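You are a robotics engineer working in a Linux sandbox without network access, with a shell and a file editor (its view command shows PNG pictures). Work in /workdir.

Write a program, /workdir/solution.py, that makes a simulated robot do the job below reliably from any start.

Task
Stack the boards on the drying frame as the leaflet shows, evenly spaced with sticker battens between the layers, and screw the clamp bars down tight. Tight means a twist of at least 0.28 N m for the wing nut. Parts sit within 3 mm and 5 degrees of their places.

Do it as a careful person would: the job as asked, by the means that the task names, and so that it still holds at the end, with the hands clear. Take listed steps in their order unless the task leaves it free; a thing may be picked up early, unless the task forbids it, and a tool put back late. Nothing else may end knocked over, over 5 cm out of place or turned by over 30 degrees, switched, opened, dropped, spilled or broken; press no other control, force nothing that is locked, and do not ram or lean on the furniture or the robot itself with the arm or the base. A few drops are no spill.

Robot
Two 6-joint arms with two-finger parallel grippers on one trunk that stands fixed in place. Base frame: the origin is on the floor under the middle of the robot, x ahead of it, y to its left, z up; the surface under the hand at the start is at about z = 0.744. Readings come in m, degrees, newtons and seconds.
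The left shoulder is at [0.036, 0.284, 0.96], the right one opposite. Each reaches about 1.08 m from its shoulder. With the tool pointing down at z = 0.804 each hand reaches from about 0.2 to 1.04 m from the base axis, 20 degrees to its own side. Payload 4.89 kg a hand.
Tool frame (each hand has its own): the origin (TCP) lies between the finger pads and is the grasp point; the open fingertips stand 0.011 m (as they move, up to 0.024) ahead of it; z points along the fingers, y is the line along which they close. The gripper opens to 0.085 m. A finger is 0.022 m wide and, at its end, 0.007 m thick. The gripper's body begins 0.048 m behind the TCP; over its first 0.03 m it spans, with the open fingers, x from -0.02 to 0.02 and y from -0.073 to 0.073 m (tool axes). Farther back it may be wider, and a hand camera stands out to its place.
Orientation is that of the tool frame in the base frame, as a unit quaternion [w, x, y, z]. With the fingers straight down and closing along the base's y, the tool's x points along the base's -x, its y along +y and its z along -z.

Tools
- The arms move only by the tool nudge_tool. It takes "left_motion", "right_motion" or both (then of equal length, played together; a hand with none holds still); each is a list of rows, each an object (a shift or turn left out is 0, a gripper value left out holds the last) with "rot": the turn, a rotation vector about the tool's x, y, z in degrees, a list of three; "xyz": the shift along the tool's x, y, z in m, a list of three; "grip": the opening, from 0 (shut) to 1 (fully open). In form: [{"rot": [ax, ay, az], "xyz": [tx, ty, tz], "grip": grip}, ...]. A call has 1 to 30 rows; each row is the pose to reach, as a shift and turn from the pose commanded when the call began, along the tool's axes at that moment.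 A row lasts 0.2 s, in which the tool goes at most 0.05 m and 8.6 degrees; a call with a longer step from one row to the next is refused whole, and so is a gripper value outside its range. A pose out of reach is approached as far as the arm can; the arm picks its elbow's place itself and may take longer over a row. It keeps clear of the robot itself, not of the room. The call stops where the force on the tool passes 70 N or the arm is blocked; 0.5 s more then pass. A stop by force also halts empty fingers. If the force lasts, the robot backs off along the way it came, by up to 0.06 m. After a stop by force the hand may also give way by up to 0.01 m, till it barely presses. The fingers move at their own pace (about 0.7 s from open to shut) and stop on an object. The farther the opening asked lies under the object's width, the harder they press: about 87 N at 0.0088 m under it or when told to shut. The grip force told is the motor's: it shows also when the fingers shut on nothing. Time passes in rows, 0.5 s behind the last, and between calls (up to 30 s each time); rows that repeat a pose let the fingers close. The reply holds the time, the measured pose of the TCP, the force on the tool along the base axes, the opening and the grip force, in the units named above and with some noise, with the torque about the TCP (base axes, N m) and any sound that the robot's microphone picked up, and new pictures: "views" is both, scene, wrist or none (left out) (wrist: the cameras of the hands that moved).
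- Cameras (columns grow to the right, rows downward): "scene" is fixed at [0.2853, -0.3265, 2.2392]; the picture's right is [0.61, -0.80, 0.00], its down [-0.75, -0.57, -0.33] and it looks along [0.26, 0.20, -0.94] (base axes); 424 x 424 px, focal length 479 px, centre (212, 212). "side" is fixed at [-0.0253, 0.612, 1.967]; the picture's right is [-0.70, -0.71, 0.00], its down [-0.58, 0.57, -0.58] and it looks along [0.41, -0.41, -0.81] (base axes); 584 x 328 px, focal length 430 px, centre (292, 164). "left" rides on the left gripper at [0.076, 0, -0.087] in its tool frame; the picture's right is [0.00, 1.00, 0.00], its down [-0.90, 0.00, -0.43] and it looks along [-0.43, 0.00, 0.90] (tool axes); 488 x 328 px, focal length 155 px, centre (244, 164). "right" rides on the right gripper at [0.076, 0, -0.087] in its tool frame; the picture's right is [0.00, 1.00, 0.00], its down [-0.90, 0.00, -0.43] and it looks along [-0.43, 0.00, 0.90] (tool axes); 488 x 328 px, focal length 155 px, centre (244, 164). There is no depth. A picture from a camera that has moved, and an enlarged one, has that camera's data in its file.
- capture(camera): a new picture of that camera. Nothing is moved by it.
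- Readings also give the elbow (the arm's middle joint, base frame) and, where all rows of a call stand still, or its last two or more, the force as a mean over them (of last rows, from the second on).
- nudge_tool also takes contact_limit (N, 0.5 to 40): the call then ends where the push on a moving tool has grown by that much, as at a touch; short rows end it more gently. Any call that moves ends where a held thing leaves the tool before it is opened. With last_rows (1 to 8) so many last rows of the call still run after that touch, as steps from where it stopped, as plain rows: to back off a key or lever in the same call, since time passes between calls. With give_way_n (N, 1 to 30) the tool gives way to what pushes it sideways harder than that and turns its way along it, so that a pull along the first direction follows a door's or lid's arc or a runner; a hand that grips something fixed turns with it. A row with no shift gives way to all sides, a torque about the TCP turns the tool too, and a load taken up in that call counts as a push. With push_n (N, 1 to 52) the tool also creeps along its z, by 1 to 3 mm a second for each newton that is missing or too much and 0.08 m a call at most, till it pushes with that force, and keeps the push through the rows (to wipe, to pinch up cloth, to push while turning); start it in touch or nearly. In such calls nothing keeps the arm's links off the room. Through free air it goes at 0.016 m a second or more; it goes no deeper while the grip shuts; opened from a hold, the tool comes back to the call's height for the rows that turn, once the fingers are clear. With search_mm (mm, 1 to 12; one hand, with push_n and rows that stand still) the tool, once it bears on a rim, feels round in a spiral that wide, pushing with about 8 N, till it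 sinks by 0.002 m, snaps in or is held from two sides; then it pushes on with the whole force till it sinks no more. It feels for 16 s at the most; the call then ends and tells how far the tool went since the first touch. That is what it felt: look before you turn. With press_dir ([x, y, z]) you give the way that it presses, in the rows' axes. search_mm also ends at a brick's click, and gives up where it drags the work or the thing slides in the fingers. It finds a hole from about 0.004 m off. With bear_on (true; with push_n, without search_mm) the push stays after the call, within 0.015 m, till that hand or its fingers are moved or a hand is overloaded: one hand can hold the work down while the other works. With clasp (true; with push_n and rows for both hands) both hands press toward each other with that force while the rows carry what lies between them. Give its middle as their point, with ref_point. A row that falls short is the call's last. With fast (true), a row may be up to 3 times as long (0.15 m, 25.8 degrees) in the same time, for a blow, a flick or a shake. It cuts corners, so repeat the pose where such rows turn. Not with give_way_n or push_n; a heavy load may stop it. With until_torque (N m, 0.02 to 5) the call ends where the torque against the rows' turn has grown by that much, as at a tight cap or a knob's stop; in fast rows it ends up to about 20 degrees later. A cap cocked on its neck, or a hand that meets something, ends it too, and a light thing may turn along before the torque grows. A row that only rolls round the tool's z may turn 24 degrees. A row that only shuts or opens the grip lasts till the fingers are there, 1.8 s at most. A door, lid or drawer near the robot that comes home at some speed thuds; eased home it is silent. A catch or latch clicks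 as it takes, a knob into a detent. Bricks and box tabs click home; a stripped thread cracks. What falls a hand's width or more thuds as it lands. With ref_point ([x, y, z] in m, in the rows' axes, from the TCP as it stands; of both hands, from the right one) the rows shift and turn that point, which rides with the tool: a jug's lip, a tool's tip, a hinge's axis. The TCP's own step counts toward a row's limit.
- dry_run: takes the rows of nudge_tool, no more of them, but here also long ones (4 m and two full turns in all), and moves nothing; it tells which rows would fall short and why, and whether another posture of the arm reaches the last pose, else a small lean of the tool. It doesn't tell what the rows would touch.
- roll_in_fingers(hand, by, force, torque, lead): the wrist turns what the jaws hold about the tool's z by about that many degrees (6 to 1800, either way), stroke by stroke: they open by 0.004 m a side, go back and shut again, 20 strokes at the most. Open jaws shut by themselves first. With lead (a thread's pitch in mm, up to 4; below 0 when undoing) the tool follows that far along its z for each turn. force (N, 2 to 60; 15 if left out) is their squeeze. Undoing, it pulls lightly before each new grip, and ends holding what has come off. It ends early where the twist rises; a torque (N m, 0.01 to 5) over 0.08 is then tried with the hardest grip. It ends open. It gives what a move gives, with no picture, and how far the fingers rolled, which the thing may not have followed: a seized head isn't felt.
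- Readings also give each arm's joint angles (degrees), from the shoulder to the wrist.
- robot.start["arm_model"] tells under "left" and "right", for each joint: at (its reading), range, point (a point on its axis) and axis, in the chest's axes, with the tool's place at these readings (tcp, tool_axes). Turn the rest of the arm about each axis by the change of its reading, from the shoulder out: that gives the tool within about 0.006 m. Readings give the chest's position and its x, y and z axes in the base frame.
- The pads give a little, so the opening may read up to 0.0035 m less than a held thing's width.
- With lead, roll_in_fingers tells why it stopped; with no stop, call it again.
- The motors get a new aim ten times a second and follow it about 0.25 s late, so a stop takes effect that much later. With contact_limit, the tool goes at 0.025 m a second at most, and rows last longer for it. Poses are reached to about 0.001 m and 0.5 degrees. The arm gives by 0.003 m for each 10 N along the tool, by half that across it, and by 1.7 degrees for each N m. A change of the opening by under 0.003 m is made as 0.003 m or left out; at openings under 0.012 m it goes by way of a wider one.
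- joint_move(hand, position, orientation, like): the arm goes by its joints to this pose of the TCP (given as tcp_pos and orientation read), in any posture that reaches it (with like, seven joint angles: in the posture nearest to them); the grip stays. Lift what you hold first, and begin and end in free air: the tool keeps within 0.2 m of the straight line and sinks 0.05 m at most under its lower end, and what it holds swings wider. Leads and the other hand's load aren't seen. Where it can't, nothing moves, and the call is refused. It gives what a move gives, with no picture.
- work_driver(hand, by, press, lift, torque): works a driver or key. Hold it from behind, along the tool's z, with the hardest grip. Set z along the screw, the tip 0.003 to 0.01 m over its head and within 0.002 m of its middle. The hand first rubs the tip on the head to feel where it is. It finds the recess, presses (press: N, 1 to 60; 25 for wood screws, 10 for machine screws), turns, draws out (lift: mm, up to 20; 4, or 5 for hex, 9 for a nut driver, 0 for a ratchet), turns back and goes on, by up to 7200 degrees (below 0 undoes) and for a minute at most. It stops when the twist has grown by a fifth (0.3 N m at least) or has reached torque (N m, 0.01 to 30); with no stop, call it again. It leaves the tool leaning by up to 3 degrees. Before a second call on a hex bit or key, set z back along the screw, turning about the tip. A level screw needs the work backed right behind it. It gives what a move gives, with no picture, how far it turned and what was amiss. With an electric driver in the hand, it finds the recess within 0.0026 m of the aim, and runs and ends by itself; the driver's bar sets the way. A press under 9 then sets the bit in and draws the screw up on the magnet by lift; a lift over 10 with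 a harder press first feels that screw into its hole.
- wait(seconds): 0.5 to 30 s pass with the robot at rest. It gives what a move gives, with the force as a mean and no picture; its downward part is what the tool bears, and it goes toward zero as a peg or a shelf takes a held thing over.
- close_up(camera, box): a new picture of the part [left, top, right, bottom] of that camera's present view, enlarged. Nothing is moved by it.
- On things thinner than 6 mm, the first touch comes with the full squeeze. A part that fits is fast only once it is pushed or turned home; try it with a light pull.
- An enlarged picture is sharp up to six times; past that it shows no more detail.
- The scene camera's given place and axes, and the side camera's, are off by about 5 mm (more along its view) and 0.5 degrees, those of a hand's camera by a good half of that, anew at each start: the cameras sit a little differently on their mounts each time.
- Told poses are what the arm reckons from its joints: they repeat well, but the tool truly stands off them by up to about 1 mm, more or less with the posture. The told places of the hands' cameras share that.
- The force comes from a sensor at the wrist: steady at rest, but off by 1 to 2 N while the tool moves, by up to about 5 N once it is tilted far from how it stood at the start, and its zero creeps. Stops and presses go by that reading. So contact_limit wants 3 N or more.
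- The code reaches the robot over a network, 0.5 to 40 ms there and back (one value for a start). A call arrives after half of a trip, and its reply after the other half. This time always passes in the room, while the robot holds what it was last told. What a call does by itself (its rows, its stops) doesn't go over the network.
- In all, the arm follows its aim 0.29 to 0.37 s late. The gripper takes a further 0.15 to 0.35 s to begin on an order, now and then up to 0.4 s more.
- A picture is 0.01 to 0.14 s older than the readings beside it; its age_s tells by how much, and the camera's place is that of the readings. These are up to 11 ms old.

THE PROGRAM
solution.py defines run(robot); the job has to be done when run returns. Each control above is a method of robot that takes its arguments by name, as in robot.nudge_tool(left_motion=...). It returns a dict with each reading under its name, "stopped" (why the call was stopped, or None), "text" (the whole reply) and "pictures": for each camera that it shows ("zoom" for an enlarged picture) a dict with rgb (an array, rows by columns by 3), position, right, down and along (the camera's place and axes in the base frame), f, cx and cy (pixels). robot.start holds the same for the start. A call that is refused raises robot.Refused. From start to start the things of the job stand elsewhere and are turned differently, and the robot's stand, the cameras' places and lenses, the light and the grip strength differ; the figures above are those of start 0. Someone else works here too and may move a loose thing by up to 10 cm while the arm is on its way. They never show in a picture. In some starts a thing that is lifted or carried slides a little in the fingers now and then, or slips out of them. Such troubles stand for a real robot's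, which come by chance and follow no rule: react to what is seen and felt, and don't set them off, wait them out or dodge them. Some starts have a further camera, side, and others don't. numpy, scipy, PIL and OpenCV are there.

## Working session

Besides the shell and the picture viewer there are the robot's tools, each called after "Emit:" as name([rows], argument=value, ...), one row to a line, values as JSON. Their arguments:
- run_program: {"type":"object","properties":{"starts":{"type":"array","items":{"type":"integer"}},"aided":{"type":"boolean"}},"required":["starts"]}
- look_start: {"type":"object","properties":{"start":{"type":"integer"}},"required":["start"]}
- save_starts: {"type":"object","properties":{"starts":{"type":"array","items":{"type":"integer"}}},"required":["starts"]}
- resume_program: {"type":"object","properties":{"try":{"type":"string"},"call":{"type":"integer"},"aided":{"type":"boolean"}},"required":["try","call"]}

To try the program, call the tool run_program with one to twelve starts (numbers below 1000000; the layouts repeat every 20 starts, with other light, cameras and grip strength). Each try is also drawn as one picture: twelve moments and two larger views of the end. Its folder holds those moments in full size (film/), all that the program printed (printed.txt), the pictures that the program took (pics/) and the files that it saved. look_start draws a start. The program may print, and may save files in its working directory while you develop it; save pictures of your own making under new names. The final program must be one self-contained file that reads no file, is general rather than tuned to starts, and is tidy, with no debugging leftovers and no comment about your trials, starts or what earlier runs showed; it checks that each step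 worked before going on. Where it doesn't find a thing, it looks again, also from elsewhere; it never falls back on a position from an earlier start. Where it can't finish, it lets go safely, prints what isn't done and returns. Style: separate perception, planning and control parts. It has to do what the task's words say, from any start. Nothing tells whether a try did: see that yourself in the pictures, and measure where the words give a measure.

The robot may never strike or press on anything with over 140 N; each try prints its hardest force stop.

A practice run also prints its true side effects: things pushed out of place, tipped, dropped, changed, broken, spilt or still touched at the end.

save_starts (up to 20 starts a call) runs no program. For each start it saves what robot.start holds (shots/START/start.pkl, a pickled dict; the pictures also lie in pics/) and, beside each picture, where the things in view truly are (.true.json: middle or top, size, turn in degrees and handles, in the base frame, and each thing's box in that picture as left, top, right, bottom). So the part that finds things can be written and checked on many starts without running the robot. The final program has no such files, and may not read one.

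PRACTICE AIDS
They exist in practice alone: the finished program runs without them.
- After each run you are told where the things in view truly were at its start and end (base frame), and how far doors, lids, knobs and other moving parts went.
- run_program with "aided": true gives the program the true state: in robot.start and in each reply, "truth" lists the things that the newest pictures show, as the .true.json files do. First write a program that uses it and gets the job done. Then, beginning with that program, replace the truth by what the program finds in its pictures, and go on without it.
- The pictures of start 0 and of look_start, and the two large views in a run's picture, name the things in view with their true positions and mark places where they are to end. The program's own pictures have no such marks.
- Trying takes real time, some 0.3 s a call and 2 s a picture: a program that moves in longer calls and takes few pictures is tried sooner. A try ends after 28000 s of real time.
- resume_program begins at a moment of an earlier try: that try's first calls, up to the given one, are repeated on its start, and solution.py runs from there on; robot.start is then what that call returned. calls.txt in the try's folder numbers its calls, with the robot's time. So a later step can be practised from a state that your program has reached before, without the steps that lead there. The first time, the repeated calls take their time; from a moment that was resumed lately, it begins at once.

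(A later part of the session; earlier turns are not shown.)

```bash
cd /workdir && cat src/d_see.py
```

```text
# ======================================================================================
# Perception: fitting models to the edges in pictures
# ======================================================================================

class View:
    """A picture with its camera's pose, and the bodies that screen parts of it."""

    def __init__(self, picture, correction=np.eye(4), screens=()):
        self.image = cv2.GaussianBlur(picture["rgb"].astype(np.float32), (0, 0), 0.8)
        left, _, right = np.linalg.svd(np.c_[picture["right"], picture["down"], picture["along"]])
        self.pose = make_pose(picture["position"], left @ right) @ correction
        self.focal = picture["f"]
        self.centre = np.array([picture["cx"], picture["cy"]]) - 0.5
        self.size = np.array(self.image.shape[1::-1])
        self.screens = list(screens)

    @property
    def eye(self):
        return self.pose[:3, 3]

    def project(self, points):
        seen = apply(inverse(self.pose), points)
        return seen[:, :2] / np.maximum(seen[:, 2:], 1e-3) * self.focal + self.centre

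    def shows(self, points, others=()):
        pixels = self.project(points)
        shown = ((pixels > 3) & (pixels < self.size - 4)).all(1)
        for body, margin in [(screen, 0.003) for screen in self.screens] + [(other, -0.0007) for other in others]:
            shown[shown] = ~body.hides(points[shown], self.eye, margin)
        return shown

    def sample(self, pixels):
        """The colours at a two-dimensional array of pixels."""
        pixels = np.clip(pixels, -1, self.size).astype(np.float32)
        return cv2.remap(self.image, pixels, None, cv2.INTER_CUBIC, borderMode=cv2.BORDER_REPLICATE)

    def corrected(self, correction):
        view = copy.copy(self)
        view.pose = self.pose @ correction
        return view


class EdgeTrace:
    """The picture's contrast across a body's visible edges, and how the edges move with the unknowns.

    The twelve unknowns are a step of the body and a step of the camera, each in units of its freedom.
    """
    STEP = 0.5

    def __init__(self, view, body, others, freedom, spread):
        index = body.shape.edges_seen_from(apply(inverse(body.pose), view.eye))
        index = index[view.shows(apply(body.pose, body.shape.points[index]), others)]
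        self.count = len(index)
        if not self.count:
            return
        to_camera = inverse(view.pose) @ body.pose
        self.points = body.shape.points[index]
        self.crosswise = np.abs(body.shape.tangents[index, 1]) > 0.9
        seen = apply(to_camera, self.points)
        pixels = view.project(apply(body.pose, self.points))
        along = unit(view.project(apply(body.pose, self.points + 1e-4 * body.shape.tangents[index])) - pixels)
        across = along[:, ::-1] * (-1, 1)
        self.pixels_per_metre = view.focal / seen[:, 2]
        pull = np.c_[across, -(across * seen[:, :2]).sum(1) / seen[:, 2]] * self.pixels_per_metre[:, None]
        own = pull @ to_camera[:3, :3]
        self.slopes = freedom * np.c_[own, np.radians(np.cross(self.points, own)),
                                      -pull, -np.radians(np.cross(seen, pull))]
        self.reach = int(np.clip(2.5 * spread * np.percentile(np.linalg.norm(self.slopes, axis=1), 85), 2, 60))
        offsets = np.arange(-self.reach - 2, self.reach + 2.1, self.STEP)
        lines = pixels[:, None] + offsets[:, None] * across[:, None]
        colours = np.mean([view.sample(lines + aside * along[:, None]) for aside in (-1.5, 0, 1.5)], axis=0)
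        before, after = colours[:, :-4], colours[:, 4:]
        self.contrast = np.linalg.norm(after - before, axis=2) / (np.linalg.norm(after + before, axis=2) / 2 + 40)
        self.offsets = offsets[2:-2]

    def merits(self, steps, slack):
        """How much contrast the edges would lie on after each step; slack is a share of the reach."""
        merit = self.contrast / (self.contrast + 0.1)
        merit = ndimage.gaussian_filter1d(merit, slack * self.reach / self.STEP, axis=1, mode="constant")
        merit[:, [0, -1]] = 0
        columns = np.rint((steps @ self.slopes.T - self.offsets[0]) / self.STEP).astype(int)
        return merit[np.arange(self.count), np.clip(columns, 0, len(self.offsets) - 1)].sum(1)

    def nearest_edges(self):
        """For each point the offset of the likeliest edge in pixels, and its distinctness from 0 to 1."""
        before, here, after = self.contrast[:, :-2], self.contrast[:, 1:-1], self.contrast[:, 2:]
        offsets = self.offsets[1:-1]
        appeal = np.sqrt(here) * np.exp(-(offsets / self.reach) ** 2) * ((here >= before) & (here > after))
        best = np.arange(self.count), appeal.argmax(1)
        bend = np.minimum(before[best] - 2 * here[best] + after[best], -1e-9)
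        between = np.clip((before[best] - after[best]) / (2 * bend), -1, 1)
        distinct = np.clip((here[best] - 0.015) / 0.04, 0, 1) * (appeal[best] > 0)
        return offsets[best[1]] + self.STEP * between, distinct


@dataclass
class Fit:
    body: Body
    correction: np.ndarray
    support: float = 0.0  # the share of the visible edges that the pictures bear out
    end_support: float = 0.0  # the same for the edges that run along the body's width


def fit_edges(views, body, freedom, others=(), camera_freedom=np.zeros(6), search=True):
    """Moves a body, and the camera if that is free, till its edges lie on those in the pictures.

    A freedom holds the likely errors along and about the body's (or the camera's) own axes.
    """
    freedom = np.r_[freedom, camera_freedom]
    total, correction = np.zeros(12), np.eye(4)
    for stage, spread in enumerate((1.0, 0.3, 0.15, 0.05)):
        traces = [EdgeTrace(view.corrected(correction), body, others, freedom, spread) for view in views]
        traces = [trace for trace in traces if trace.count]
        if sum(trace.count for trace in traces) < 15:
            return Fit(body, correction)
        if stage == 0 and search:
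            step = searched_step(traces)
        else:
            step, borne_out = solved_step(traces, total)
        total += step
        body = body.at(body.pose @ step_pose((step * freedom)[:6]))
        correction = correction @ step_pose((step * freedom)[6:])
    ends = borne_out[np.hstack([trace.crosswise for trace in traces])]
    return Fit(body, correction, borne_out.mean(), ends.mean() if len(ends) > 5 else 1.0)


def searched_step(traces):
    scatter = np.random.default_rng(0).normal(size=(2500, 12)) * np.any(traces[0].slopes, axis=0)
    best = scatter[0] = np.zeros(12)
    for spread in (1.0, 0.35, 0.12):
        steps = best + spread * scatter
        merits = sum(trace.merits(steps, 0.06 * spread) for trace in traces)
        best = steps[np.argmax(merits * np.exp(-0.005 * (steps ** 2).sum(1)))]
    return best


def solved_step(traces, total):
    slopes = np.vstack([trace.slopes for trace in traces])
    offsets, distinct = np.hstack([trace.nearest_edges() for trace in traces])
    leeway = np.hstack([0.5 + 0.0002 * trace.pixels_per_metre for trace in traces])
    reach = np.hstack([np.full(trace.count, trace.reach) for trace in traces])
    step = np.zeros(12)
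    for _ in range(8):
        weights = distinct / (1 + ((offsets - slopes @ step) / np.maximum(0.7 * leeway, reach / 5)) ** 2)
        step = np.linalg.solve(slopes.T @ (slopes * weights[:, None]) + np.eye(12),
                               slopes.T @ (weights * offsets) - total)
    return step, distinct * (np.abs(offsets - slopes @ step) < 1.6 * leeway)


def refit(view, body, freedom, others=()):
    """Fits a body near where it is expected, and searches more widely if that does not convince."""
    fit = fit_edges([view], body, freedom, others)
    for widening in (2, 4):
        if fit.support < 0.82 or fit.end_support < 0.5:
            wider = fit_edges([view], body, np.multiply(freedom, widening), others).body
            fit = max(fit, fit_edges([view], wider, freedom, others), key=lambda fit: fit.support + fit.end_support / 4)
    return fit


def freedom_of(level=0.0, height=0.0, yaw=0.0, tilt=0.0):
    return np.array([level, level, height, tilt, tilt, yaw])


def calibrate_camera(views, frame):
    """The frame's pose and a hand camera's mounting error, from views of the frame from several sides."""
    singles = [fit_edges([view], frame, freedom_of(0.008, 0.007, 1.0)).body for view in views]
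    singles = [fit_edges([view], body, freedom_of(0.002, 0.004, 0.5, 0.3)).body for view, body in zip(views, singles)]
    rows = np.vstack([np.c_[np.eye(3), -view.pose[:3, :3]] for view in views] + [0.05 * np.eye(6)[3:]])
    places = np.hstack([body.position for body in singles] + [np.zeros(3)])
    solution = np.linalg.lstsq(rows, places, rcond=None)[0]
    yaw = heading(np.median([body.pose[:3, 0] for body in singles], axis=0))
    fit = Fit(frame.at(shift(*solution[:3]) @ turn(z=yaw)), shift(*solution[3:]))
    for _ in range(2):
        before = fit.correction
        fit = fit_edges([view.corrected(before) for view in views], fit.body, freedom_of(0.001, 0.002, 0.3),
                        camera_freedom=freedom_of(0.001, 0.002, 0.3, 0.3), search=False)
        fit.correction = before @ fit.correction
    return fit
```

```bash
cd /workdir && cat src/e_find.py
```

```text
# ======================================================================================
# Perception: finding things
# ======================================================================================

WORK_AREA = np.array([(0.12, -0.85), (1.15, 0.85)])


class TopMap:
    """A level plane as pictures show it, seen from straight above, in logarithmic colours."""

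    def __init__(self, views, area, height, cell, others=()):
        self.origin, self.height, self.cell = np.array(area[0]), height, cell
        x, y = np.meshgrid(*(np.arange(low, high, cell) for low, high in zip(*area)))
        self.points = np.dstack([x, y, np.full_like(x, height)])
        total, count = np.zeros(self.points.shape, np.float32), np.zeros(x.shape, np.float32)
        coarse = self.points[1::3, 1::3]
        for view in views:
            shown = view.shows(coarse.reshape(-1, 3), others).reshape(coarse.shape[:2])
            shown = cv2.resize(shown.astype(np.float32), x.shape[::-1]) > 0.9
            total += view.sample(view.project(self.points.reshape(-1, 3)).reshape(*x.shape, 2)) * shown[..., None]
            count += shown
        self.known = count > 0
        self.colours = np.log(np.maximum(total, 0) / np.maximum(count, 1)[..., None] + 8)
        self.table_colour = commonest(self.colours[self.known]) if self.known.any() else np.zeros(3)
        self.colours = ((self.colours - self.table_colour) * self.known[..., None]).astype(np.float32)

    def colour_beside(self, bodies):
        """The colour of the table near these bodies, clear of their shadows."""
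        points, colours = self.points[self.known][::7], self.colours[self.known][::7]
        gaps = np.min([body.clearance(points) for body in bodies] + [np.ones(len(points))], axis=0)
        beside = (gaps > 0.015) & (gaps < 0.08)
        return self.table_colour + (commonest(colours[beside]) if beside.any() else 0)

    def scan(self, feature, score, least, step=2.0):
        """The places where a pattern of boxes scores well, best first, as (score, pose).

        The score gets a function for the feature's mean over a box (x, y, length, width) of the pattern.
        """
        rows, columns = feature.shape
        best, best_yaw = np.full(feature.shape, -np.inf, np.float32), np.zeros(feature.shape)
        for yaw in np.arange(0, 180, step):
            warp = cv2.getRotationMatrix2D((columns / 2, rows / 2), yaw, 1)
            size = (np.abs(warp[:, :2]) @ (columns, rows)).astype(int)
            warp[:, 2] += (size - (columns, rows)) / 2
            scores = score(self.box_means(cv2.warpAffine(feature, warp, tuple(size))))
            scores = cv2.warpAffine(scores, warp, (columns, rows), flags=cv2.WARP_INVERSE_MAP | cv2.INTER_LINEAR)
            best_yaw[scores > best] = yaw
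            best = np.maximum(best, scores)
        return [(best[at], shift(*self.points[at]) @ turn(z=best_yaw[at])) for at in self.peaks(best, least, 0.02)]

    def box_means(self, feature):
        rows, columns = feature.shape
        rim = int(0.2 / self.cell)

        @lru_cache(maxsize=None)
        def blurred(*size):
            means = cv2.blur(feature, tuple(int(side / self.cell / 2) * 2 + 1 for side in size))
            return cv2.copyMakeBorder(means, rim, rim, rim, rim, cv2.BORDER_CONSTANT)

        def mean(x, y, length, width):
            column, row = rim + round(x / self.cell), rim + round(y / self.cell)
            return blurred(length, width)[row:row + rows, column:column + columns]

        return mean

    def peaks(self, scores, least, apart):
        tops = (scores == ndimage.maximum_filter(scores, int(2 * apart / self.cell))) & (scores > least)
        return sorted(zip(*np.nonzero(tops)), key=lambda at: -scores[at])


def commonest(colours):
    """The colour that most of the others lie close to."""
    colours = colours[::max(1, len(colours) // 1500)]
    tints = np.c_[colours[:, 0] - colours[:, 1], colours[:, 1] - colours[:, 2], colours[:, 1] / 6]
    close = cdist(tints, tints) < 0.04
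    return colours[close[close.sum(1).argmax()]].mean(0)


def area_round(position, radius):
    return np.array([position[:2] - radius, position[:2] + radius])


def find_frame(views, area, table):
    """Finds the frame by its two green strips."""
    def strips(mean):
        pieces = [mean(x, y, 0.055, 0.03) - np.maximum(mean(x, y - 0.04, 0.055, 0.02), mean(x, y + 0.04, 0.055, 0.02))
                  for x in (-0.055, 0, 0.055) for y in (-STRIP_Y, STRIP_Y)]
        return (np.min(pieces, axis=0) + np.mean(pieces, axis=0)) / 2

    top = TopMap(views, area, table + STRIP_TOP, 0.004)
    fits = []
    for _, pose in top.scan(top.colours[..., 1] - top.colours[..., 0], strips, 0.08, step=3.0)[:3]:
        fit = fit_edges(views, Body(FRAME, shift(z=-STRIP_TOP) @ pose), freedom_of(0.006, 0.008, 2.0))
        fits.append(fit_edges(views, fit.body, freedom_of(0.003, 0.005, 0.7)))
    return max(fits, key=lambda fit: fit.support, default=None)


def plank_score(kind):
    """Scores a rectangle of the kind's size that is more like wood than what lies all round it."""
    third, core = kind.length / 3 - 0.004, kind.width - 0.008

    def score(mean):
        sides = [mean(x, 0, third, core) - mean(x, side * (kind.width / 2 + 0.007), third, 0.006)
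                 for x in (-third, 0, third) for side in (-1, 1)]
        ends = [mean(end * (kind.length / 2 - 0.007), 0, 0.008, core)
                - mean(end * (kind.length / 2 + 0.008), 0, 0.008, core) for end in (-1, 1)]
        sides, ends = (sum(np.log(np.maximum(step, 0.02)) for step in steps) / len(steps) for steps in (sides, ends))
        return np.exp(0.55 * sides + 0.45 * ends)

    return score


def face_grid(body, grown, height, rows):
    """Points in rows along a piece of timber, whose outline is grown or shrunk first."""
    x, y = np.meshgrid(np.linspace(*span(body.kind.length + 2 * grown), 30),
                       np.linspace(*span(body.kind.width + 2 * grown), rows))
    return apply(body.pose, np.c_[x.ravel(), y.ravel(), np.full(x.size, height)])


def top_face(body):
    return face_grid(body, -0.005, body.kind.height, 3)


def share_shown(views, body, others=()):
    points = face_grid(body, 0.004, body.kind.height, 2)
    return np.any([view.shows(points, others) for view in views], axis=0).mean()


def colours_at(views, points, others=()):
    colours = [view.sample(view.project(points)[None])[0][view.shows(points, others)] for view in views]
    return np.log(np.maximum(np.vstack(colours), 0) + 8)


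def overlap(a, b):
    """Whether two parts claim the same room."""
    return (b.clearance(face_grid(a, -0.004, a.kind.height / 2, 3)) < 0).mean() > 0.1


def share_like(colours, colour):
    off = colours - colour
    return np.mean((np.abs(off[:, 0] - off[:, 2]) < 0.15) & (np.abs(off[:, 0]) < 0.2))


def both_ends_seen(views, body, colour, others=()):
    """Whether the wood's colour is seen to stop just where the body does."""
    def colours_across(x, heights):
        points = [(x, y, z) for y in np.linspace(-0.007, 0.007, 7) for z in heights]
        return colours_at(views, apply(body.pose, points), others)

    for end in (-1, 1):
        inside = colours_across(end * (body.kind.length / 2 - 0.006), [body.kind.height])
        outside = colours_across(end * (body.kind.length / 2 + 0.006), [0, body.kind.height])
        if not (len(inside) and len(outside) and share_like(inside, colour) > 0.6 > share_like(outside, colour)):
            return False
    return True


class Palette:
    """Tells the kinds of timber apart by their size and by their colour beside the table's."""
    TINT = np.array([[1, 1, 1], [0, -1, 0], [-1, 0, 0]])  # red less blue, red less green, red
    SCATTER = np.array([0.09, 0.04, 0.11])
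    WOODS = {"dark": (0.35, 0.24, -0.06), "orange": (0.47, 0.20, 0.43), "pale": (0.11, 0.0, 0.44)}

    def __init__(self):
        self.tints = {kind: np.array(self.WOODS[kind.wood]) for kind in BOARDS + (BATTEN, BAR)}

    def oddness(self, kind, colour):
        return np.linalg.norm((colour @ self.TINT - self.tints[kind]) / self.SCATTER)

    def kind_like(self, kind, colour):
        return min(BOARDS, key=lambda board: self.oddness(board, colour)) if kind in BOARDS else kind

    def learn(self, finds):
        for kind in self.tints:
            colours = [find.colour for find in finds if find.body.kind is kind]
            if len(colours) > 1:
                self.tints[kind] = np.median(colours, axis=0) @ self.TINT


@dataclass
class Find:
    body: Body
    merit: float
    whole: bool = True
    colour: np.ndarray = None


def find_planks(views, area, table, palette, others=()):
    """The pieces of timber that lie on the table, best first."""
    top = TopMap(views, area, table + 0.017, 0.0025, others)
    woodiness = top.colours @ np.float32([1.4, 0, -1])
    finds = []
    for kind in (PALE, BATTEN, BAR):
        for score, pose in top.scan(woodiness, plank_score(kind), 0.14)[:25]:
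            guess = part(kind, shift(z=-0.017) @ pose)
            if share_shown(views, guess, others) > 0.6:
                fit = fit_edges(views, guess, (0.003, 0.0015, 0, 0, 0, 0.8), others)
                colours = colours_at(views, top_face(fit.body), others)
                colour = np.median(colours, axis=0)
                if share_like(colours, colour) > 0.8:
                    merit = score * np.sqrt(fit.support) * share_like(colours, colour) ** 2
                    finds.append(Find(fit.body, merit, both_ends_seen(views, fit.body, colour, others), colour))
    table_colour = top.colour_beside([find.body for find in without_overlaps(finds)])
    for find in finds:
        find.colour = find.colour - table_colour
        find.body = part(palette.kind_like(find.body.kind, find.colour), find.body.pose)
    return without_overlaps([find for find in finds if palette.oddness(find.body.kind, find.colour) < 4.5])


def without_overlaps(finds):
    kept = []
    for find in sorted(finds, key=lambda find: -find.merit):
        if not any(overlap(find.body, other.body) for other in kept):
            kept.append(find)
    return kept


def resting_nut(position, yaw, upright, floor, roll=0.0):
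    """A nut on a level floor; one on its side has its wings toward the yaw."""
    pose = shift(*position[:2], floor) @ turn(z=yaw)
    return part(NUT, pose if upright else pose @ shift(z=BOSS_RADIUS) @ turn(y=90) @ turn(z=roll))


def stands_upright(nut):
    return nut.pose[2, 2] > 0.7


def nut_pattern(yaw, upright, cell):
    """The faces of a resting nut that look up, and so mirror the sky."""
    half = round(0.028 / cell)
    x, y = np.meshgrid(*[np.arange(-3 * half - 1, 3 * half + 2) * cell / 3] * 2)
    ahead, aside, _ = apply(turn(z=-yaw), np.c_[x.ravel(), y.ravel(), np.zeros(x.size)]).T
    if upright:
        radius = np.hypot(ahead, aside)
        bright = (radius > 0.0042) & ((radius < BOSS_RADIUS) | (np.abs(ahead) < 0.0016) & (radius < NUT.width / 2))
    else:
        bright = NUT.shape.clearance(np.c_[np.zeros(x.size), aside, ahead + BOSS_HEIGHT]) < 0
    return cv2.GaussianBlur(bright.reshape(x.shape).astype(np.float32), (0, 0), 0.004 / cell)[1::3, 1::3]


def find_nuts(views, area, floor, others=()):
    """The nuts that rest on a level floor, best first."""
    top = TopMap(views, area, floor + BOSS_HEIGHT, 0.0015, others)
    shine = top.colours @ np.float32([-0.6, 0, 1.2])
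    rests = [(yaw, False) for yaw in range(0, 360, 15)] + [(yaw, True) for yaw in range(0, 180, 15)]
    likeness, best_rest = np.zeros(shine.shape, np.float32), np.zeros(shine.shape, int)
    for index, rest in enumerate(rests):
        pattern = nut_pattern(*rest, top.cell)
        near = cv2.dilate(np.float32(pattern > 0.3), np.ones((7, 7)))
        pattern = (pattern - pattern[near > 0].mean()) * near / pattern[near > 0].std()
        mean, square, match = (cv2.filter2D(image, -1, kernel / near.sum())
                               for image, kernel in ((shine, near), (shine ** 2, near), (shine, pattern)))
        match /= np.sqrt(np.maximum(square - mean ** 2, 0) + 0.08 ** 2)
        best_rest[match > likeness] = index
        likeness = np.maximum(likeness, match)
    finds = []
    for at in top.peaks(likeness, 0.55, 0.016)[:12]:
        yaw, upright = rests[best_rest[at]]
        origin = apply(shift(*top.points[at]) @ turn(z=yaw), (0 if upright else -BOSS_HEIGHT, 0, 0))
        fit = fit_resting_nut(views, resting_nut(origin, yaw, upright, floor), floor, others)
        finds.append(Find(fit.body, likeness[at] * np.sqrt(fit.support)))
    return sorted((find for find in finds if find.merit > 0.52), key=lambda find: -find.merit)


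def fit_resting_nut(views, nut, floor, others=()):
    roll = np.degrees(np.arcsin(nut.pose[2, 1]))
    for spread in (1.0, 0.4):
        if stands_upright(nut):
            fit = fit_edges(views, nut, spread * freedom_of(0.001, 0, 15), others)
        else:
            fit = fit_edges(views, nut, spread * np.array([0, 0.001, 0.001, 5, 0, 0]), others)
            fit.body = resting_nut(fit.body.position, heading(fit.body.pose[:3, 2]), False, floor, roll)
        nut = fit.body
    return fit


def fit_rolled_nut(steep_view, slant_view, nut, floor, others):
    """A nut on its side may have rolled till a wing is down, which shows only in a slanting view."""
    fits = [fit_resting_nut([steep_view], nut.at(nut.pose @ turn(z=roll)), floor, others)
            for roll in (0, 10, -10, 20, -20)]
    log("  rolls", [(round(f.support, 2), round(fit_edges([slant_view], f.body, freedom_of(0.001, 0.001), others).support, 2)) for f in fits])
    return max(fits, key=lambda fit: fit_edges([slant_view], fit.body, freedom_of(0.001, 0.001), others).support)
```

```bash
cd /workdir && cat src/f_plan.py src/g_control.py
```

```text
# ======================================================================================
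# Planning
# ======================================================================================

ROLL_LIMIT = 171.0
FIRST_ROLL, LAST_ROLL = -160.0, 90.0  # the last joint where a nut meets its rod, and where each stroke ends
WING_TIP_HEIGHT = 0.0153  # where the pads meet the wings, above the nut's underside
WING_GRIP_DEPTH = 0.0137  # how far the fingertips reach down past the wings' tops


def tool_down(position, yaw):
    """The tool pointing straight down, with its x axis and so its camera toward the yaw."""
    return shift(*position) @ turn(z=yaw) @ turn(x=180)


def raised(pose, height):
    return shift(z=height) @ pose


def straight_path(start, goal, pace=0.04, swing=8.0):
    way, rotation = goal[:3, 3] - start[:3, 3], rotation_vector(inverse(start) @ goal)
    count = int(max(np.linalg.norm(way) / pace, np.linalg.norm(rotation) / swing)) + 1
    return [shift(*share * way) @ start @ turn(*share * rotation) for share in np.arange(1, count + 1) / count]


class Reach:
    """Where an arm gets in its elbow-up posture."""

    def __init__(self, model, chest):
        points, axes = np.array(model["point"]), np.array(model["axis"])
        self.base = points[0] + chest
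        self.side_step = (points[5] - points[0]) @ axes[1]
        self.longest = sum(np.linalg.norm(np.cross(points[b] - points[a], axes[1])) for a, b in ((1, 3), (3, 4)))
        self.wrist_link = abs((model["tcp"] - points[5]) @ axes[5])
        self.tool_length = abs((model["tcp"] - points[5]) @ axes[6])

    def wrist(self, pose):
        """The middles of the wrist's three housings, from the tool inward."""
        outer = apply(pose, (0, 0, -self.tool_length))
        spoke = (outer - self.base)[:2]
        bearing = heading(spoke) - np.degrees(np.arcsin(np.clip(self.side_step / np.linalg.norm(spoke), -1, 1)))
        sideways = turn(z=bearing)[:3, 1]
        middle = outer - self.wrist_link * unit(np.cross(pose[:3, 2], sideways))
        return np.array([outer, middle, middle - self.side_step * sideways])

    def roll(self, pose):
        """The last joint's angle about the tool's z."""
        outer, middle, _ = self.wrist(pose)
        return -heading((middle - outer) @ pose[:3, :3])

    def rolled(self, position, roll):
        """The tool pointing straight down, with the last joint at that angle."""
        pose = tool_down(position, 180)
        return pose @ turn(z=roll - self.roll(pose))

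    def strain(self, pose):
        """How far a pose is too distant (positive) or too near (negative); 0 if it is in reach."""
        outer, _, inner = self.wrist(pose) - self.base
        too_near = min(np.linalg.norm(outer[:2]) - 0.22, np.linalg.norm(inner) - 0.14, 0)
        return too_near or max(np.linalg.norm(inner) - self.longest + 0.006, 0)

    def allows(self, pose, headroom=0.04):
        """Whether the tool gets to a pose, and away from it upward and backward."""
        return all(not self.strain(near) and abs(self.roll(near)) < ROLL_LIMIT
                   for near in (pose, raised(pose, headroom), pose @ shift(z=-0.035)))

    def within(self, pose):
        """The pose, shifted toward or away from the arm's base till it is in reach."""
        outward = unit((pose[:3, 3] - self.base) * (1, 1, 0))
        for _ in range(60):
            if not self.strain(pose):
                break
            pose = shift(*-0.015 * np.sign(self.strain(pose)) * outward) @ pose
        return pose

    def arc(self, start, goal):
        """A path round the arm's base, on which the last joint turns the way that its range allows."""
        ends = np.array([(np.hypot(*spoke[:2]), heading(spoke), spoke[2])
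                         for spoke in (start[:3, 3] - self.base, goal[:3, 3] - self.base)])
        roll = self.roll(goal) - self.roll(start)
        rest = rotation_vector(inverse(start) @ goal @ turn(z=-roll))

        def pose_at(share):
            radius, bearing, height = ends[0] + share * (ends[1] - ends[0])
            axes = (start @ turn(*share * rest) @ turn(z=share * roll))[:3, :3]
            return make_pose(self.base + apply(turn(z=bearing), (radius, 0, height)), axes)

        steps = [inverse(pose_at(share)) @ pose_at(share + 0.1) for share in np.arange(10) / 10]
        count = int(10 * max(max(np.linalg.norm(step[:3, 3]) / 0.04, np.linalg.norm(rotation_vector(step)) / 8)
                             for step in steps)) + 1
        return [pose_at(share) for share in np.arange(1, count + 1) / count]

    def route(self, start, goal, ceiling, load=None):
        """Up till the fingers and their load are over the ceiling, across, and down to the goal."""
        def aloft(pose):
            lowest = min(pose[2, 3] - 0.025, load.carried_by(pose).corners[:, 2].min() if load else np.inf)
            return self.within(raised(pose, max(0, ceiling - lowest)))

        up, over = aloft(start), aloft(goal)
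        return straight_path(start, up) + self.arc(up, over) + straight_path(over, goal)

    def lookout(self, point, yaw, start, back=0.0):
        """A pose at a point, or so far back from it, along the yaw or against it: whichever turns the wrist less."""
        poses = [self.within(tool_down(point, yaw + flip) @ shift(x=-back)) for flip in (0, 180)]
        return min(poses, key=lambda pose: (abs(self.roll(pose)) > 145, abs(self.roll(pose) - self.roll(start))))


def room_between(a, b, enough=0.03):
    """The clearance of two bodies, or `enough` if it is more."""
    room = enough
    for one, other in ((a, b), (b, a)):
        points, corners = one.points, other.corners
        points = points[((points > corners.min(0) - enough) & (points < corners.max(0) + enough)).all(1)]
        if len(points):
            room = min(room, other.clearance(points).min())
    return room


def room_for_hand(reach, pose, gap, obstacles, table):
    """How far the hand stays from the obstacles on its way straight down to a pose."""
    wrist = reach.wrist(pose)
    room = min(wrist[:, 2].min() - table - 0.07, Body(HOUSING, pose).corners[:, 2].min() - table - 0.005)
    for body in obstacles:
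        room = min(room, body.clearance(wrist).min() - 0.07)
        for shape, margin in ((HOUSING, 0.005), (jaws_shape(round(gap, 3)), 0.0)):
            climb = body.corners[:, 2].max() + 0.015 - Body(shape, pose).corners[:, 2].min()
            for height in np.arange(0, climb, 0.03):
                room = min(room, room_between(Body(shape, raised(pose, height)), body) - margin)
    return room


@dataclass
class Grasp:
    pose: np.ndarray
    width: float
    opening: float
    cost: float
    way_out: np.ndarray


def grasps_across(top, width, height, depth, stances):
    """Grasps along the y of a pose on a part's top. A stance is (flip, shift along x, pitch, roll, cost)."""
    way_out = unit(UP - top[2, 1] * top[:3, 1])
    for flip, along, pitch, roll, cost in stances:
        rise = 0.011 * abs(np.sin(np.radians(pitch))) + (width / 2 + 0.008) * abs(np.sin(np.radians(roll)))
        reach = min(depth, height - rise - 0.002)
        pose = (top @ turn(z=flip) @ shift(along + 0.6 * reach * np.tan(np.radians(pitch)), 0, -reach)
                @ turn(x=180 + roll) @ turn(y=pitch) @ shift(z=-fingertip(width)))
        yield Grasp(pose, width, width + 0.014, cost, way_out)
        if not roll:
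            yield Grasp(pose, width, width + 0.007, cost + 0.8, way_out)


def timber_grasps(body):
    """A piece of timber is best taken off its middle, where the hand camera sees one of its ends."""
    kind = body.kind
    quarters = max(range(4), key=lambda count: (body.pose @ turn(x=90 * count))[2, 2])
    width, height = (kind.height, kind.width) if quarters % 2 else (kind.width, kind.height)
    top = body.pose @ shift(z=kind.height / 2) @ turn(x=90 * quarters) @ shift(z=height / 2)
    spots = [(kind.length / 2 - inset, cost)
             for inset, cost in ((0.1, 0), (0.08, 0.5), (0.055, 1), (0.025, 1.5), (0.125, 2.5))]
    spots = [(along, cost + 4000 * max(along - 0.05, 0) ** 2) for along, cost in spots]  # held far out, it sags
    stances = [(flip, along, pitch, roll, cost + abs(pitch) / 10 + abs(roll) / 2)
               for flip in (0, 180) for along, cost in spots
               for pitch in (0, 15, -15, 28, -28) for roll in (0, 5, -5, 9, -9, 13, -13)]
    return list(grasps_across(top, width, height, 0.015 if kind is BAR else min(0.012, height - 0.003), stances))


def nut_grasps(nut):
    """A nut is best taken by its wing tips; one on its side with the wrist and its camera toward the wings.

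    The other grasps serve to get it out of a tight place.
    """
    leans = list(itertools.product((0, 180), (0, 20, -20, 35, -35)))
    awkward = [(flip, 0, pitch, 0, 6 + abs(pitch) / 20) for flip, pitch in leans]
    if stands_upright(nut):
        by_tips = [(flip, 0, pitch, 0, abs(pitch) / 20) for flip, pitch in leans]
        return [*grasps_across(nut.pose @ shift(z=NUT.height), NUT.width, NUT.height, WING_GRIP_DEPTH, by_tips),
                *grasps_across(nut.pose @ shift(z=BOSS_HEIGHT) @ turn(z=90), NUT.length, BOSS_HEIGHT, 0.009, awkward)]
    top = shift(*nut.position + BOSS_RADIUS * UP) @ turn(z=heading(nut.pose[:, 2]))
    tipped = abs(nut.pose[2, 1]) > 0.25  # one wing is down, so the fingertips have to brush the table
    by_tips = [(flip, 0, pitch, 0, abs(pitch + 20) / 40 if flip == 0 and pitch <= 0 else 3 + abs(pitch) / 20)
               for flip, pitch in leans if not (tipped and pitch)]
    sizes = (NUT.width - 0.0014, 0.017, 0.0143) if tipped else (NUT.width, 0.013, 0.011)
    return [*grasps_across(top @ shift(x=WING_TIP_HEIGHT, z=-0.005), *sizes, by_tips),
            *grasps_across(top @ shift(x=0.01) @ turn(z=90), 0.02, NUT.length, 0.015, awkward)]


def squared_up(load):
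    """A load as the closed pads leave it: midway between them and, if it has flat sides, square to them."""
    across = max(np.vstack([load.pose[:3, :3].T, -load.pose[:3, :3].T]), key=lambda axis: axis[1])
    swing = swing_between(across, np.eye(3)[1]) * (load.kind is not NUT)
    return load.carried_by(shift(y=-load.middle[1]) @ turn_about(load.middle, swing))


def settling_release(load, rest):
    """The tool's pose for putting a load down so that it comes to rest like the given body.

    Where the tool would have to lean far for that, the load is let go on an edge, and settles by itself.
    """
    pose = rest.pose @ inverse(load.pose)
    upright = swing_between(pose[:3, 2], -UP)
    spared = max(np.linalg.norm(upright) - 36, 0) * (0.55 if load.kind is NUT else 0.8)
    pose = turn_about(rest.position, spared * unit(upright)) @ pose
    return raised(pose, rest.corners[:, 2].min() - load.carried_by(pose).corners[:, 2].min())


def offset_from(target, body):
    """How far a piece of timber lies from its target, and by what angle it is turned or tilted."""
    angle = max(abs(wrap(angle_between(body.pose[:3, axis], target.pose[:3, axis]), 180)) for axis in (0, 1))
    return np.linalg.norm(body.middle - target.middle), angle


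class Planner:
    """Chooses the arm, the grasp and the place of release."""

    def __init__(self, bench, rig):
        self.bench, self.rig = bench, rig

    def grasp(self, body, slot):
        """The arm and grasp for a part, by preference such that it can go straight to the slot."""
        grasps = nut_grasps(body) if body.kind is NUT else timber_grasps(body)
        for grasp in grasps:
            grasp.cost += 2 * sum(np.allclose(grasp.pose, miss, atol=0.01) for miss in self.bench.misses)
        arms = self.rig.arms_by_distance(body.position, self.bench.target(slot).position)
        offers = [(grasp.cost + 5 * rank, arm, grasp) for rank, arm in enumerate(arms) for grasp in grasps]
        best = np.inf, None, None
        for cost, arm, grasp in sorted(offers, key=lambda offer: offer[0]):
            if cost >= best[0]:
                break
            cost += self.trouble(arm, grasp, body, slot, best[0] - cost)
            if cost < best[0] and self.rig.reaches(arm, grasp.pose):
                best = cost, arm, grasp
        log("  grasp", round(best[0], 2), *([best[1].name, (inverse(body.pose) @ best[2].pose)[:3, 3], best[2].pose[:3, 2], best[2].opening, "room", round(room_for_hand(best[1].reach, best[2].pose, best[2].opening, self.bench.neighbours(body), self.bench.table), 4), "roll", round(best[1].reach.roll(best[2].pose))] if best[1] else []))
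        return best[1:]

    def trouble(self, arm, grasp, body, slot, bearable):
        """What a grasp costs in wrist turning, regripping and lack of room; infinite if it is impossible."""
        if not arm.reach.allows(grasp.pose):
            return np.inf
        cost = abs(arm.reach.roll(grasp.pose) - arm.reach.roll(arm.aim)) / 300
        if self.release(arm, squared_up(body.carried_by(inverse(grasp.pose))), slot, grasp.pose) is None:
            cost += 8
        if cost >= bearable:
            return np.inf
        room = room_for_hand(arm.reach, grasp.pose, grasp.opening, self.bench.neighbours(body), self.bench.table)
        return cost + max(0, 0.002 - room) / 0.001 if room > -0.004 else np.inf

    def release(self, arm, load, slot, start):
        """The tool's pose that puts a load in its slot, or None if it is held unsuitably for that."""
        target = self.bench.target(slot)
        if load.kind is not slot.kind:
            return None
        if slot.kind is NUT:
            pivot = apply(load.pose, WING_TIP_HEIGHT * UP)  # the rod's tip swings the nut upright about this
            pose = arm.reach.rolled((*target.position[:2], self.bench.table + ROD_TOP + WING_TIP_HEIGHT), FIRST_ROLL)
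            square = (angle_between(load.pose[:3, 2], -UP) < 8
                      and abs(load.pose[2, 1]) < 0.04 and abs(load.pose[1, 1]) > 0.95)
            return pose @ shift(*-pivot) if square and arm.reach.allows(pose) else None
        poses = [make_pose(target.middle, target.pose[:3, :3]) @ turn(z=flip) @ turn(x=over)
                 @ inverse(make_pose(load.middle, load.pose[:3, :3])) for flip in (0, 180) for over in (0, 180)]
        poses = [pose for pose in poses if angle_between(pose[:3, 2], -UP) < 36 and arm.reach.allows(pose, 0.12)
                 and room_for_hand(arm.reach, pose, load.kind.width, [self.bench.frame], self.bench.table) > 0]
        rolls = [arm.reach.roll(pose) for pose in poses]
        efforts = [abs(roll - arm.reach.roll(start)) + 0.3 * abs(roll) for roll in rolls]
        return poses[np.argmin(efforts)] if poses else None

    def resting_place(self, arm):
        """Where to put a load down, right side up if the grasp allows: the resting part and the tool's pose."""
        bench, held = self.bench, arm.held
        spots = held.position + 0.03 * np.array(list(itertools.product(range(-20, 21), range(-20, 21), [0])))
        spots[:, 2] = bench.table
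        spots = spots[np.min([body.clearance(spots) for body in bench.stack], axis=0) > 0.11]
        spots = sorted((spot for spot in spots if bench.margin_of([spot]) > 0),
                       key=lambda spot: np.linalg.norm(spot - held.position))
        for upright, spot in itertools.product((True, False) if held.kind is NUT else (True,), spots):
            places = [(rest, settling_release(arm.load, rest)) for rest in self.rests(arm, spot, upright)]
            places.sort(key=lambda place: abs(arm.reach.roll(place[1]) - 0.7 * arm.reach.roll(arm.aim)))
            for rest, pose in places:
                if (arm.reach.allows(pose) and room_for_hand(arm.reach, pose, 0.06, [], bench.table) > 0.005
                        and self.is_free(rest)
                        and room_for_hand(arm.reach, pose, arm.gap + 0.016, bench.neighbours(rest), bench.table) > 0.003
                        and self.rig.reaches(arm, pose)):
                    return rest, pose
        raise Setback(f"there is no free place for the {held.kind.name}")

    def rests(self, arm, spot, upright):
        """How the load could rest on a spot; a nut on its side only so that it can be stood up from there."""
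        yaws = heading(self.bench.frame.pose[:, 0]) + np.arange(0, 360, 30)
        if arm.load.kind is not NUT:
            return [part(arm.load.kind, shift(*spot) @ turn(z=yaw)) for yaw in yaws]
        return [resting_nut(spot, yaw, upright, self.bench.table) for yaw in yaws
                if upright or abs(arm.reach.roll(tool_down(spot, yaw))) < 130]

    def is_free(self, rest):
        margin, room = (0.07, 0.05) if rest.kind is NUT else (-0.01, 0.02)
        return (self.bench.margin_of(rest.corners[:8]) > margin
                and all(room_between(rest, other, room) >= room for other in self.bench.neighbours(rest)))


# ======================================================================================
# Control
# ======================================================================================

SQUEEZE = 0.0095  # how far under a part's width the fingers are told to close
SEATED_TWIST, TIGHT_TWIST = 0.2, 0.5  # N m; the task asks for 0.28


class Setback(Exception):
    """A step went wrong in a way that another try may mend."""


class Dropped(Setback):
    def __init__(self, body):
        super().__init__(f"the {body.kind.name} slipped out of the fingers")
        self.body = body


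class Camera:
    def __init__(self, robot, name, arm=None):
        self.robot, self.name, self.arm = robot, name, arm
        self.first = View(robot.start["pictures"][name])
        self.mount = inverse(arm.pose) @ self.first.pose if arm else None
        self.correction = np.eye(4)

    def enlarge(self, middle, share):
        """A new view of that share of the whole picture."""
        half = self.first.size * np.clip(share, 1 / 6, 1) / 2
        middle = np.clip(middle, half, self.first.size - half)
        box = np.rint([*middle - half, *middle + half]).astype(int).tolist()
        reply = self.robot.close_up(camera=self.name, box=box)
        screens = [Body(jaws_shape(round(self.arm.gap, 3)), self.arm.pose)] if self.arm else []
        return View(reply["pictures"]["zoom"], self.correction, screens)

    def view_of(self, points, margin):
        """A new view that just holds these points and a margin round them."""
        now = self.arm.pose @ self.mount if self.arm else self.first.pose
        whole = self.first.corrected(inverse(self.first.pose) @ now @ self.correction)
        points = np.vstack([points + (*offset, 0) for offset in circle(margin, count=8)])
        pixels = np.clip(whole.project(points), 0, whole.size)
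        return self.enlarge((pixels.min(0) + pixels.max(0)) / 2, max(np.ptp(pixels, axis=0) / whole.size))

    def tiles(self):
        return [self.enlarge(self.first.size * corner, 0.54) for corner in itertools.product((0, 1), repeat=2)]


class Arm:
    """One arm: its readings, the pose last commanded (aim), and what it holds, in the tool's axes (load)."""

    def __init__(self, robot, name):
        self.robot, self.name = robot, name
        self.reach = Reach(robot.start["arm_model"][name], robot.start["chest position"])
        self.read(robot.start)
        self.aim, self.load, self.empty_gap = self.pose, None, 0.0
        self.camera = Camera(robot, name, self)
        self.rest_pose = tool_down(self.reach.base + (0.24, 0.38 * np.sign(self.reach.base[1]), 0.19), 180)

    def read(self, reply):
        w, x, y, z = reply[f"{self.name}_orientation"]
        self.pose = make_pose(reply[f"{self.name}_tcp_pos"], Rotation.from_quat([x, y, z, w]).as_matrix())
        self.gap = reply[f"{self.name}_finger_gap"]
        self.force = np.array(reply[f"{self.name}_contact_force"])
        self.torque = np.array(reply[f"{self.name}_wrist_torque"])

    @property
    def held(self):
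        return self.load.carried_by(self.pose)

    def nudge(self, rows, **options):
        """Plays rows; returns why they were cut short, or None."""
        reply = self.robot.nudge_tool(**{f"{self.name}_motion": rows}, **options)
        self.read(reply)
        self.aim = self.aim @ shift(*rows[-1].get("xyz", ())) @ turn(*rows[-1].get("rot", ()))
        stopped = reply["stopped"] or ("a pose was out of reach" if "out of reach" in reply["text"] else None)
        if stopped:
            self.aim = self.pose
        if self.load and (self.gap < self.empty_gap + 0.001 or "left the tool" in reply["text"]):
            lost, self.load = self.held, None
            raise Dropped(lost)
        return stopped

    def rows_for(self, path):
        rows, last = [], np.zeros(3)
        for pose in path:
            step = inverse(self.aim) @ pose
            short = rotation_vector(step)
            last = min(short, short - 360 * unit(short), key=lambda rotation: np.linalg.norm(rotation - last))
            rows.append({"xyz": step[:3, 3].tolist(), "rot": last.tolist()})
        return rows

    def can_follow(self, path):
        """Asks the robot whether a path is in reach and clear of itself."""
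        poses = [path[int(index)] for index in np.linspace(0, len(path) - 1, 30)]
        return "fall short" not in self.robot.dry_run(**{f"{self.name}_motion": self.rows_for(poses)})["text"]

    def follow(self, path, gap=None, **options):
        for first in range(0, len(path), 29):
            rows = self.rows_for(path[first:first + 29])
            if gap is not None:
                rows[0]["grip"] = gap / FULL_GAP
            stopped = self.nudge(rows + rows[-1:], **options)
            if stopped:
                return stopped
        return None

    def go(self, path, gap=None, **options):
        """Follows a path through free air.

        Rows are relative, so the reckoned aim drifts with the way gone, while a single reading is off by
        the joints' friction: the two are blended.
        """
        way = np.linalg.norm(path[-1][:3, 3] - self.aim[:3, 3])
        stopped = self.follow(path, gap, **options)
        if stopped:
            raise Setback(stopped)
        error = inverse(self.aim) @ self.pose
        self.aim = self.aim @ shift(*min(0.25 + 4 * way, 0.9) * error[:3, 3]) @ turn(*0.2 * rotation_vector(error))

    def move(self, goal, pace=0.04, **options):
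        self.go(straight_path(self.aim, goal, pace), **options)

    def lower_to(self, goal, pace, limit=5.0, up=UP):
        """Lowers the tool gently to a pose, past brief touches; returns how far short of it it stops."""
        short = np.inf
        for _ in range(4):
            touched = self.follow(straight_path(self.aim, goal, pace), contact_limit=limit)
            before, short = short, (self.pose[:3, 3] - goal[:3, 3]) @ up
            self.aim = shift(*short * up) @ goal if touched else goal
            if not touched or short < 0.001 or short > before - 0.0004:
                break
        return short

    def set_gap(self, gap):
        self.nudge([{"grip": min(gap / FULL_GAP, 1.0)}])

    def take(self, body, width):
        self.empty_gap = width - SQUEEZE
        self.set_gap(self.empty_gap)
        if not -0.004 < self.gap - width < 0.003:
            self.set_gap(max(self.gap, width) + 0.006)
            raise Setback(f"the fingers did not close on the {body.kind.name}")
        self.load = squared_up(body.carried_by(inverse(self.pose)))

    def let_go(self, slack):
        self.load = None
        self.set_gap(self.gap + 2 * slack)

    def withdraw(self):
        self.move(self.aim @ shift(z=-0.028), pace=0.01)

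    def roll(self, angle, swing, sink=0.0, gap=None, **options):
        """Turns the tool about its own axis, after setting the fingers."""
        count = int(np.ceil(abs(angle) / swing))
        rows = [{"rot": [0, 0, angle * i / count], "xyz": [0, 0, sink * i / count]} for i in range(1, count + 1)]
        return self.nudge(([{"grip": gap / FULL_GAP}] if gap else []) + rows, **options)

    def wind(self, angle, swing):
        """Screws the nut between the fingers on, stroke by stroke; returns what is left when it resists."""
        while angle > 1:
            if self.reach.roll(self.aim) > LAST_ROLL - 5:
                if self.roll(-180, 22.5, gap=NUT.width + 0.011):
                    raise Setback("the hand could not turn back round the nut")
            stroke = min(angle, LAST_ROLL - self.reach.roll(self.aim), 29 * swing)
            gap = NUT.width - SQUEEZE if self.gap > NUT.width + 0.003 else None
            stopped = self.roll(stroke, swing, stroke / 360 * THREAD_PITCH, gap, until_torque=SEATED_TWIST)
            log("  stroke", round(stroke), round(self.reach.roll(self.pose), 1), self.force, self.torque, self.gap, self.pose[:3, 3])
            if self.gap < NUT.width - 0.004:
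                raise Setback("the fingers lost the nut's wings")
            if stopped or self.torque[2] > SEATED_TWIST:
                break
            angle -= stroke
        return angle

    def twist_tight(self):
        """Turns a nut on in small steps; tells whether its twist came to be that of a tight one."""
        for _ in range(10):
            if self.torque[2] > TIGHT_TWIST:
                return True
            self.roll(0.8, 1)
            log("  twist", round(self.reach.roll(self.pose), 1), self.force, self.torque, self.gap)
        return False


class Rig:
    """Both arms, of which one works while the other is parked."""

    def __init__(self, robot, bench):
        self.bench = bench
        self.arms = [Arm(robot, "right"), Arm(robot, "left")]
        self.working = self.arms[0]

    def arms_by_distance(self, *points):
        return sorted(self.arms, key=lambda arm: np.linalg.norm(points - arm.reach.base, axis=1).sum())

    def route(self, arm, goal):
        return arm.reach.route(arm.aim, goal, self.bench.ceiling, arm.load)

    def reaches(self, arm, goal):
        return arm.can_follow(self.route(arm, goal))

    def park(self, *arms):
        for arm in sorted(arms, key=lambda arm: arm is not self.working):
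            if flat_distance(arm.pose, arm.rest_pose) > 0.02:
                arm.go(self.route(arm, arm.rest_pose))

    def travel(self, arm, goal, gap=None):
        self.park(*(other for other in self.arms if other is not arm))
        self.working = arm
        arm.go(self.route(arm, goal), gap)

    def hover(self, arm, point, height, yaw=None, back=0.0):
        """Brings a hand's camera over a point, with empty fingers out of its way."""
        yaw = heading(arm.aim[:, 0]) if yaw is None else yaw
        self.travel(arm, arm.reach.lookout(point + height * UP, yaw, arm.aim, back))
        if not arm.load and arm.gap < FULL_GAP - 0.005:
            arm.set_gap(FULL_GAP)
```

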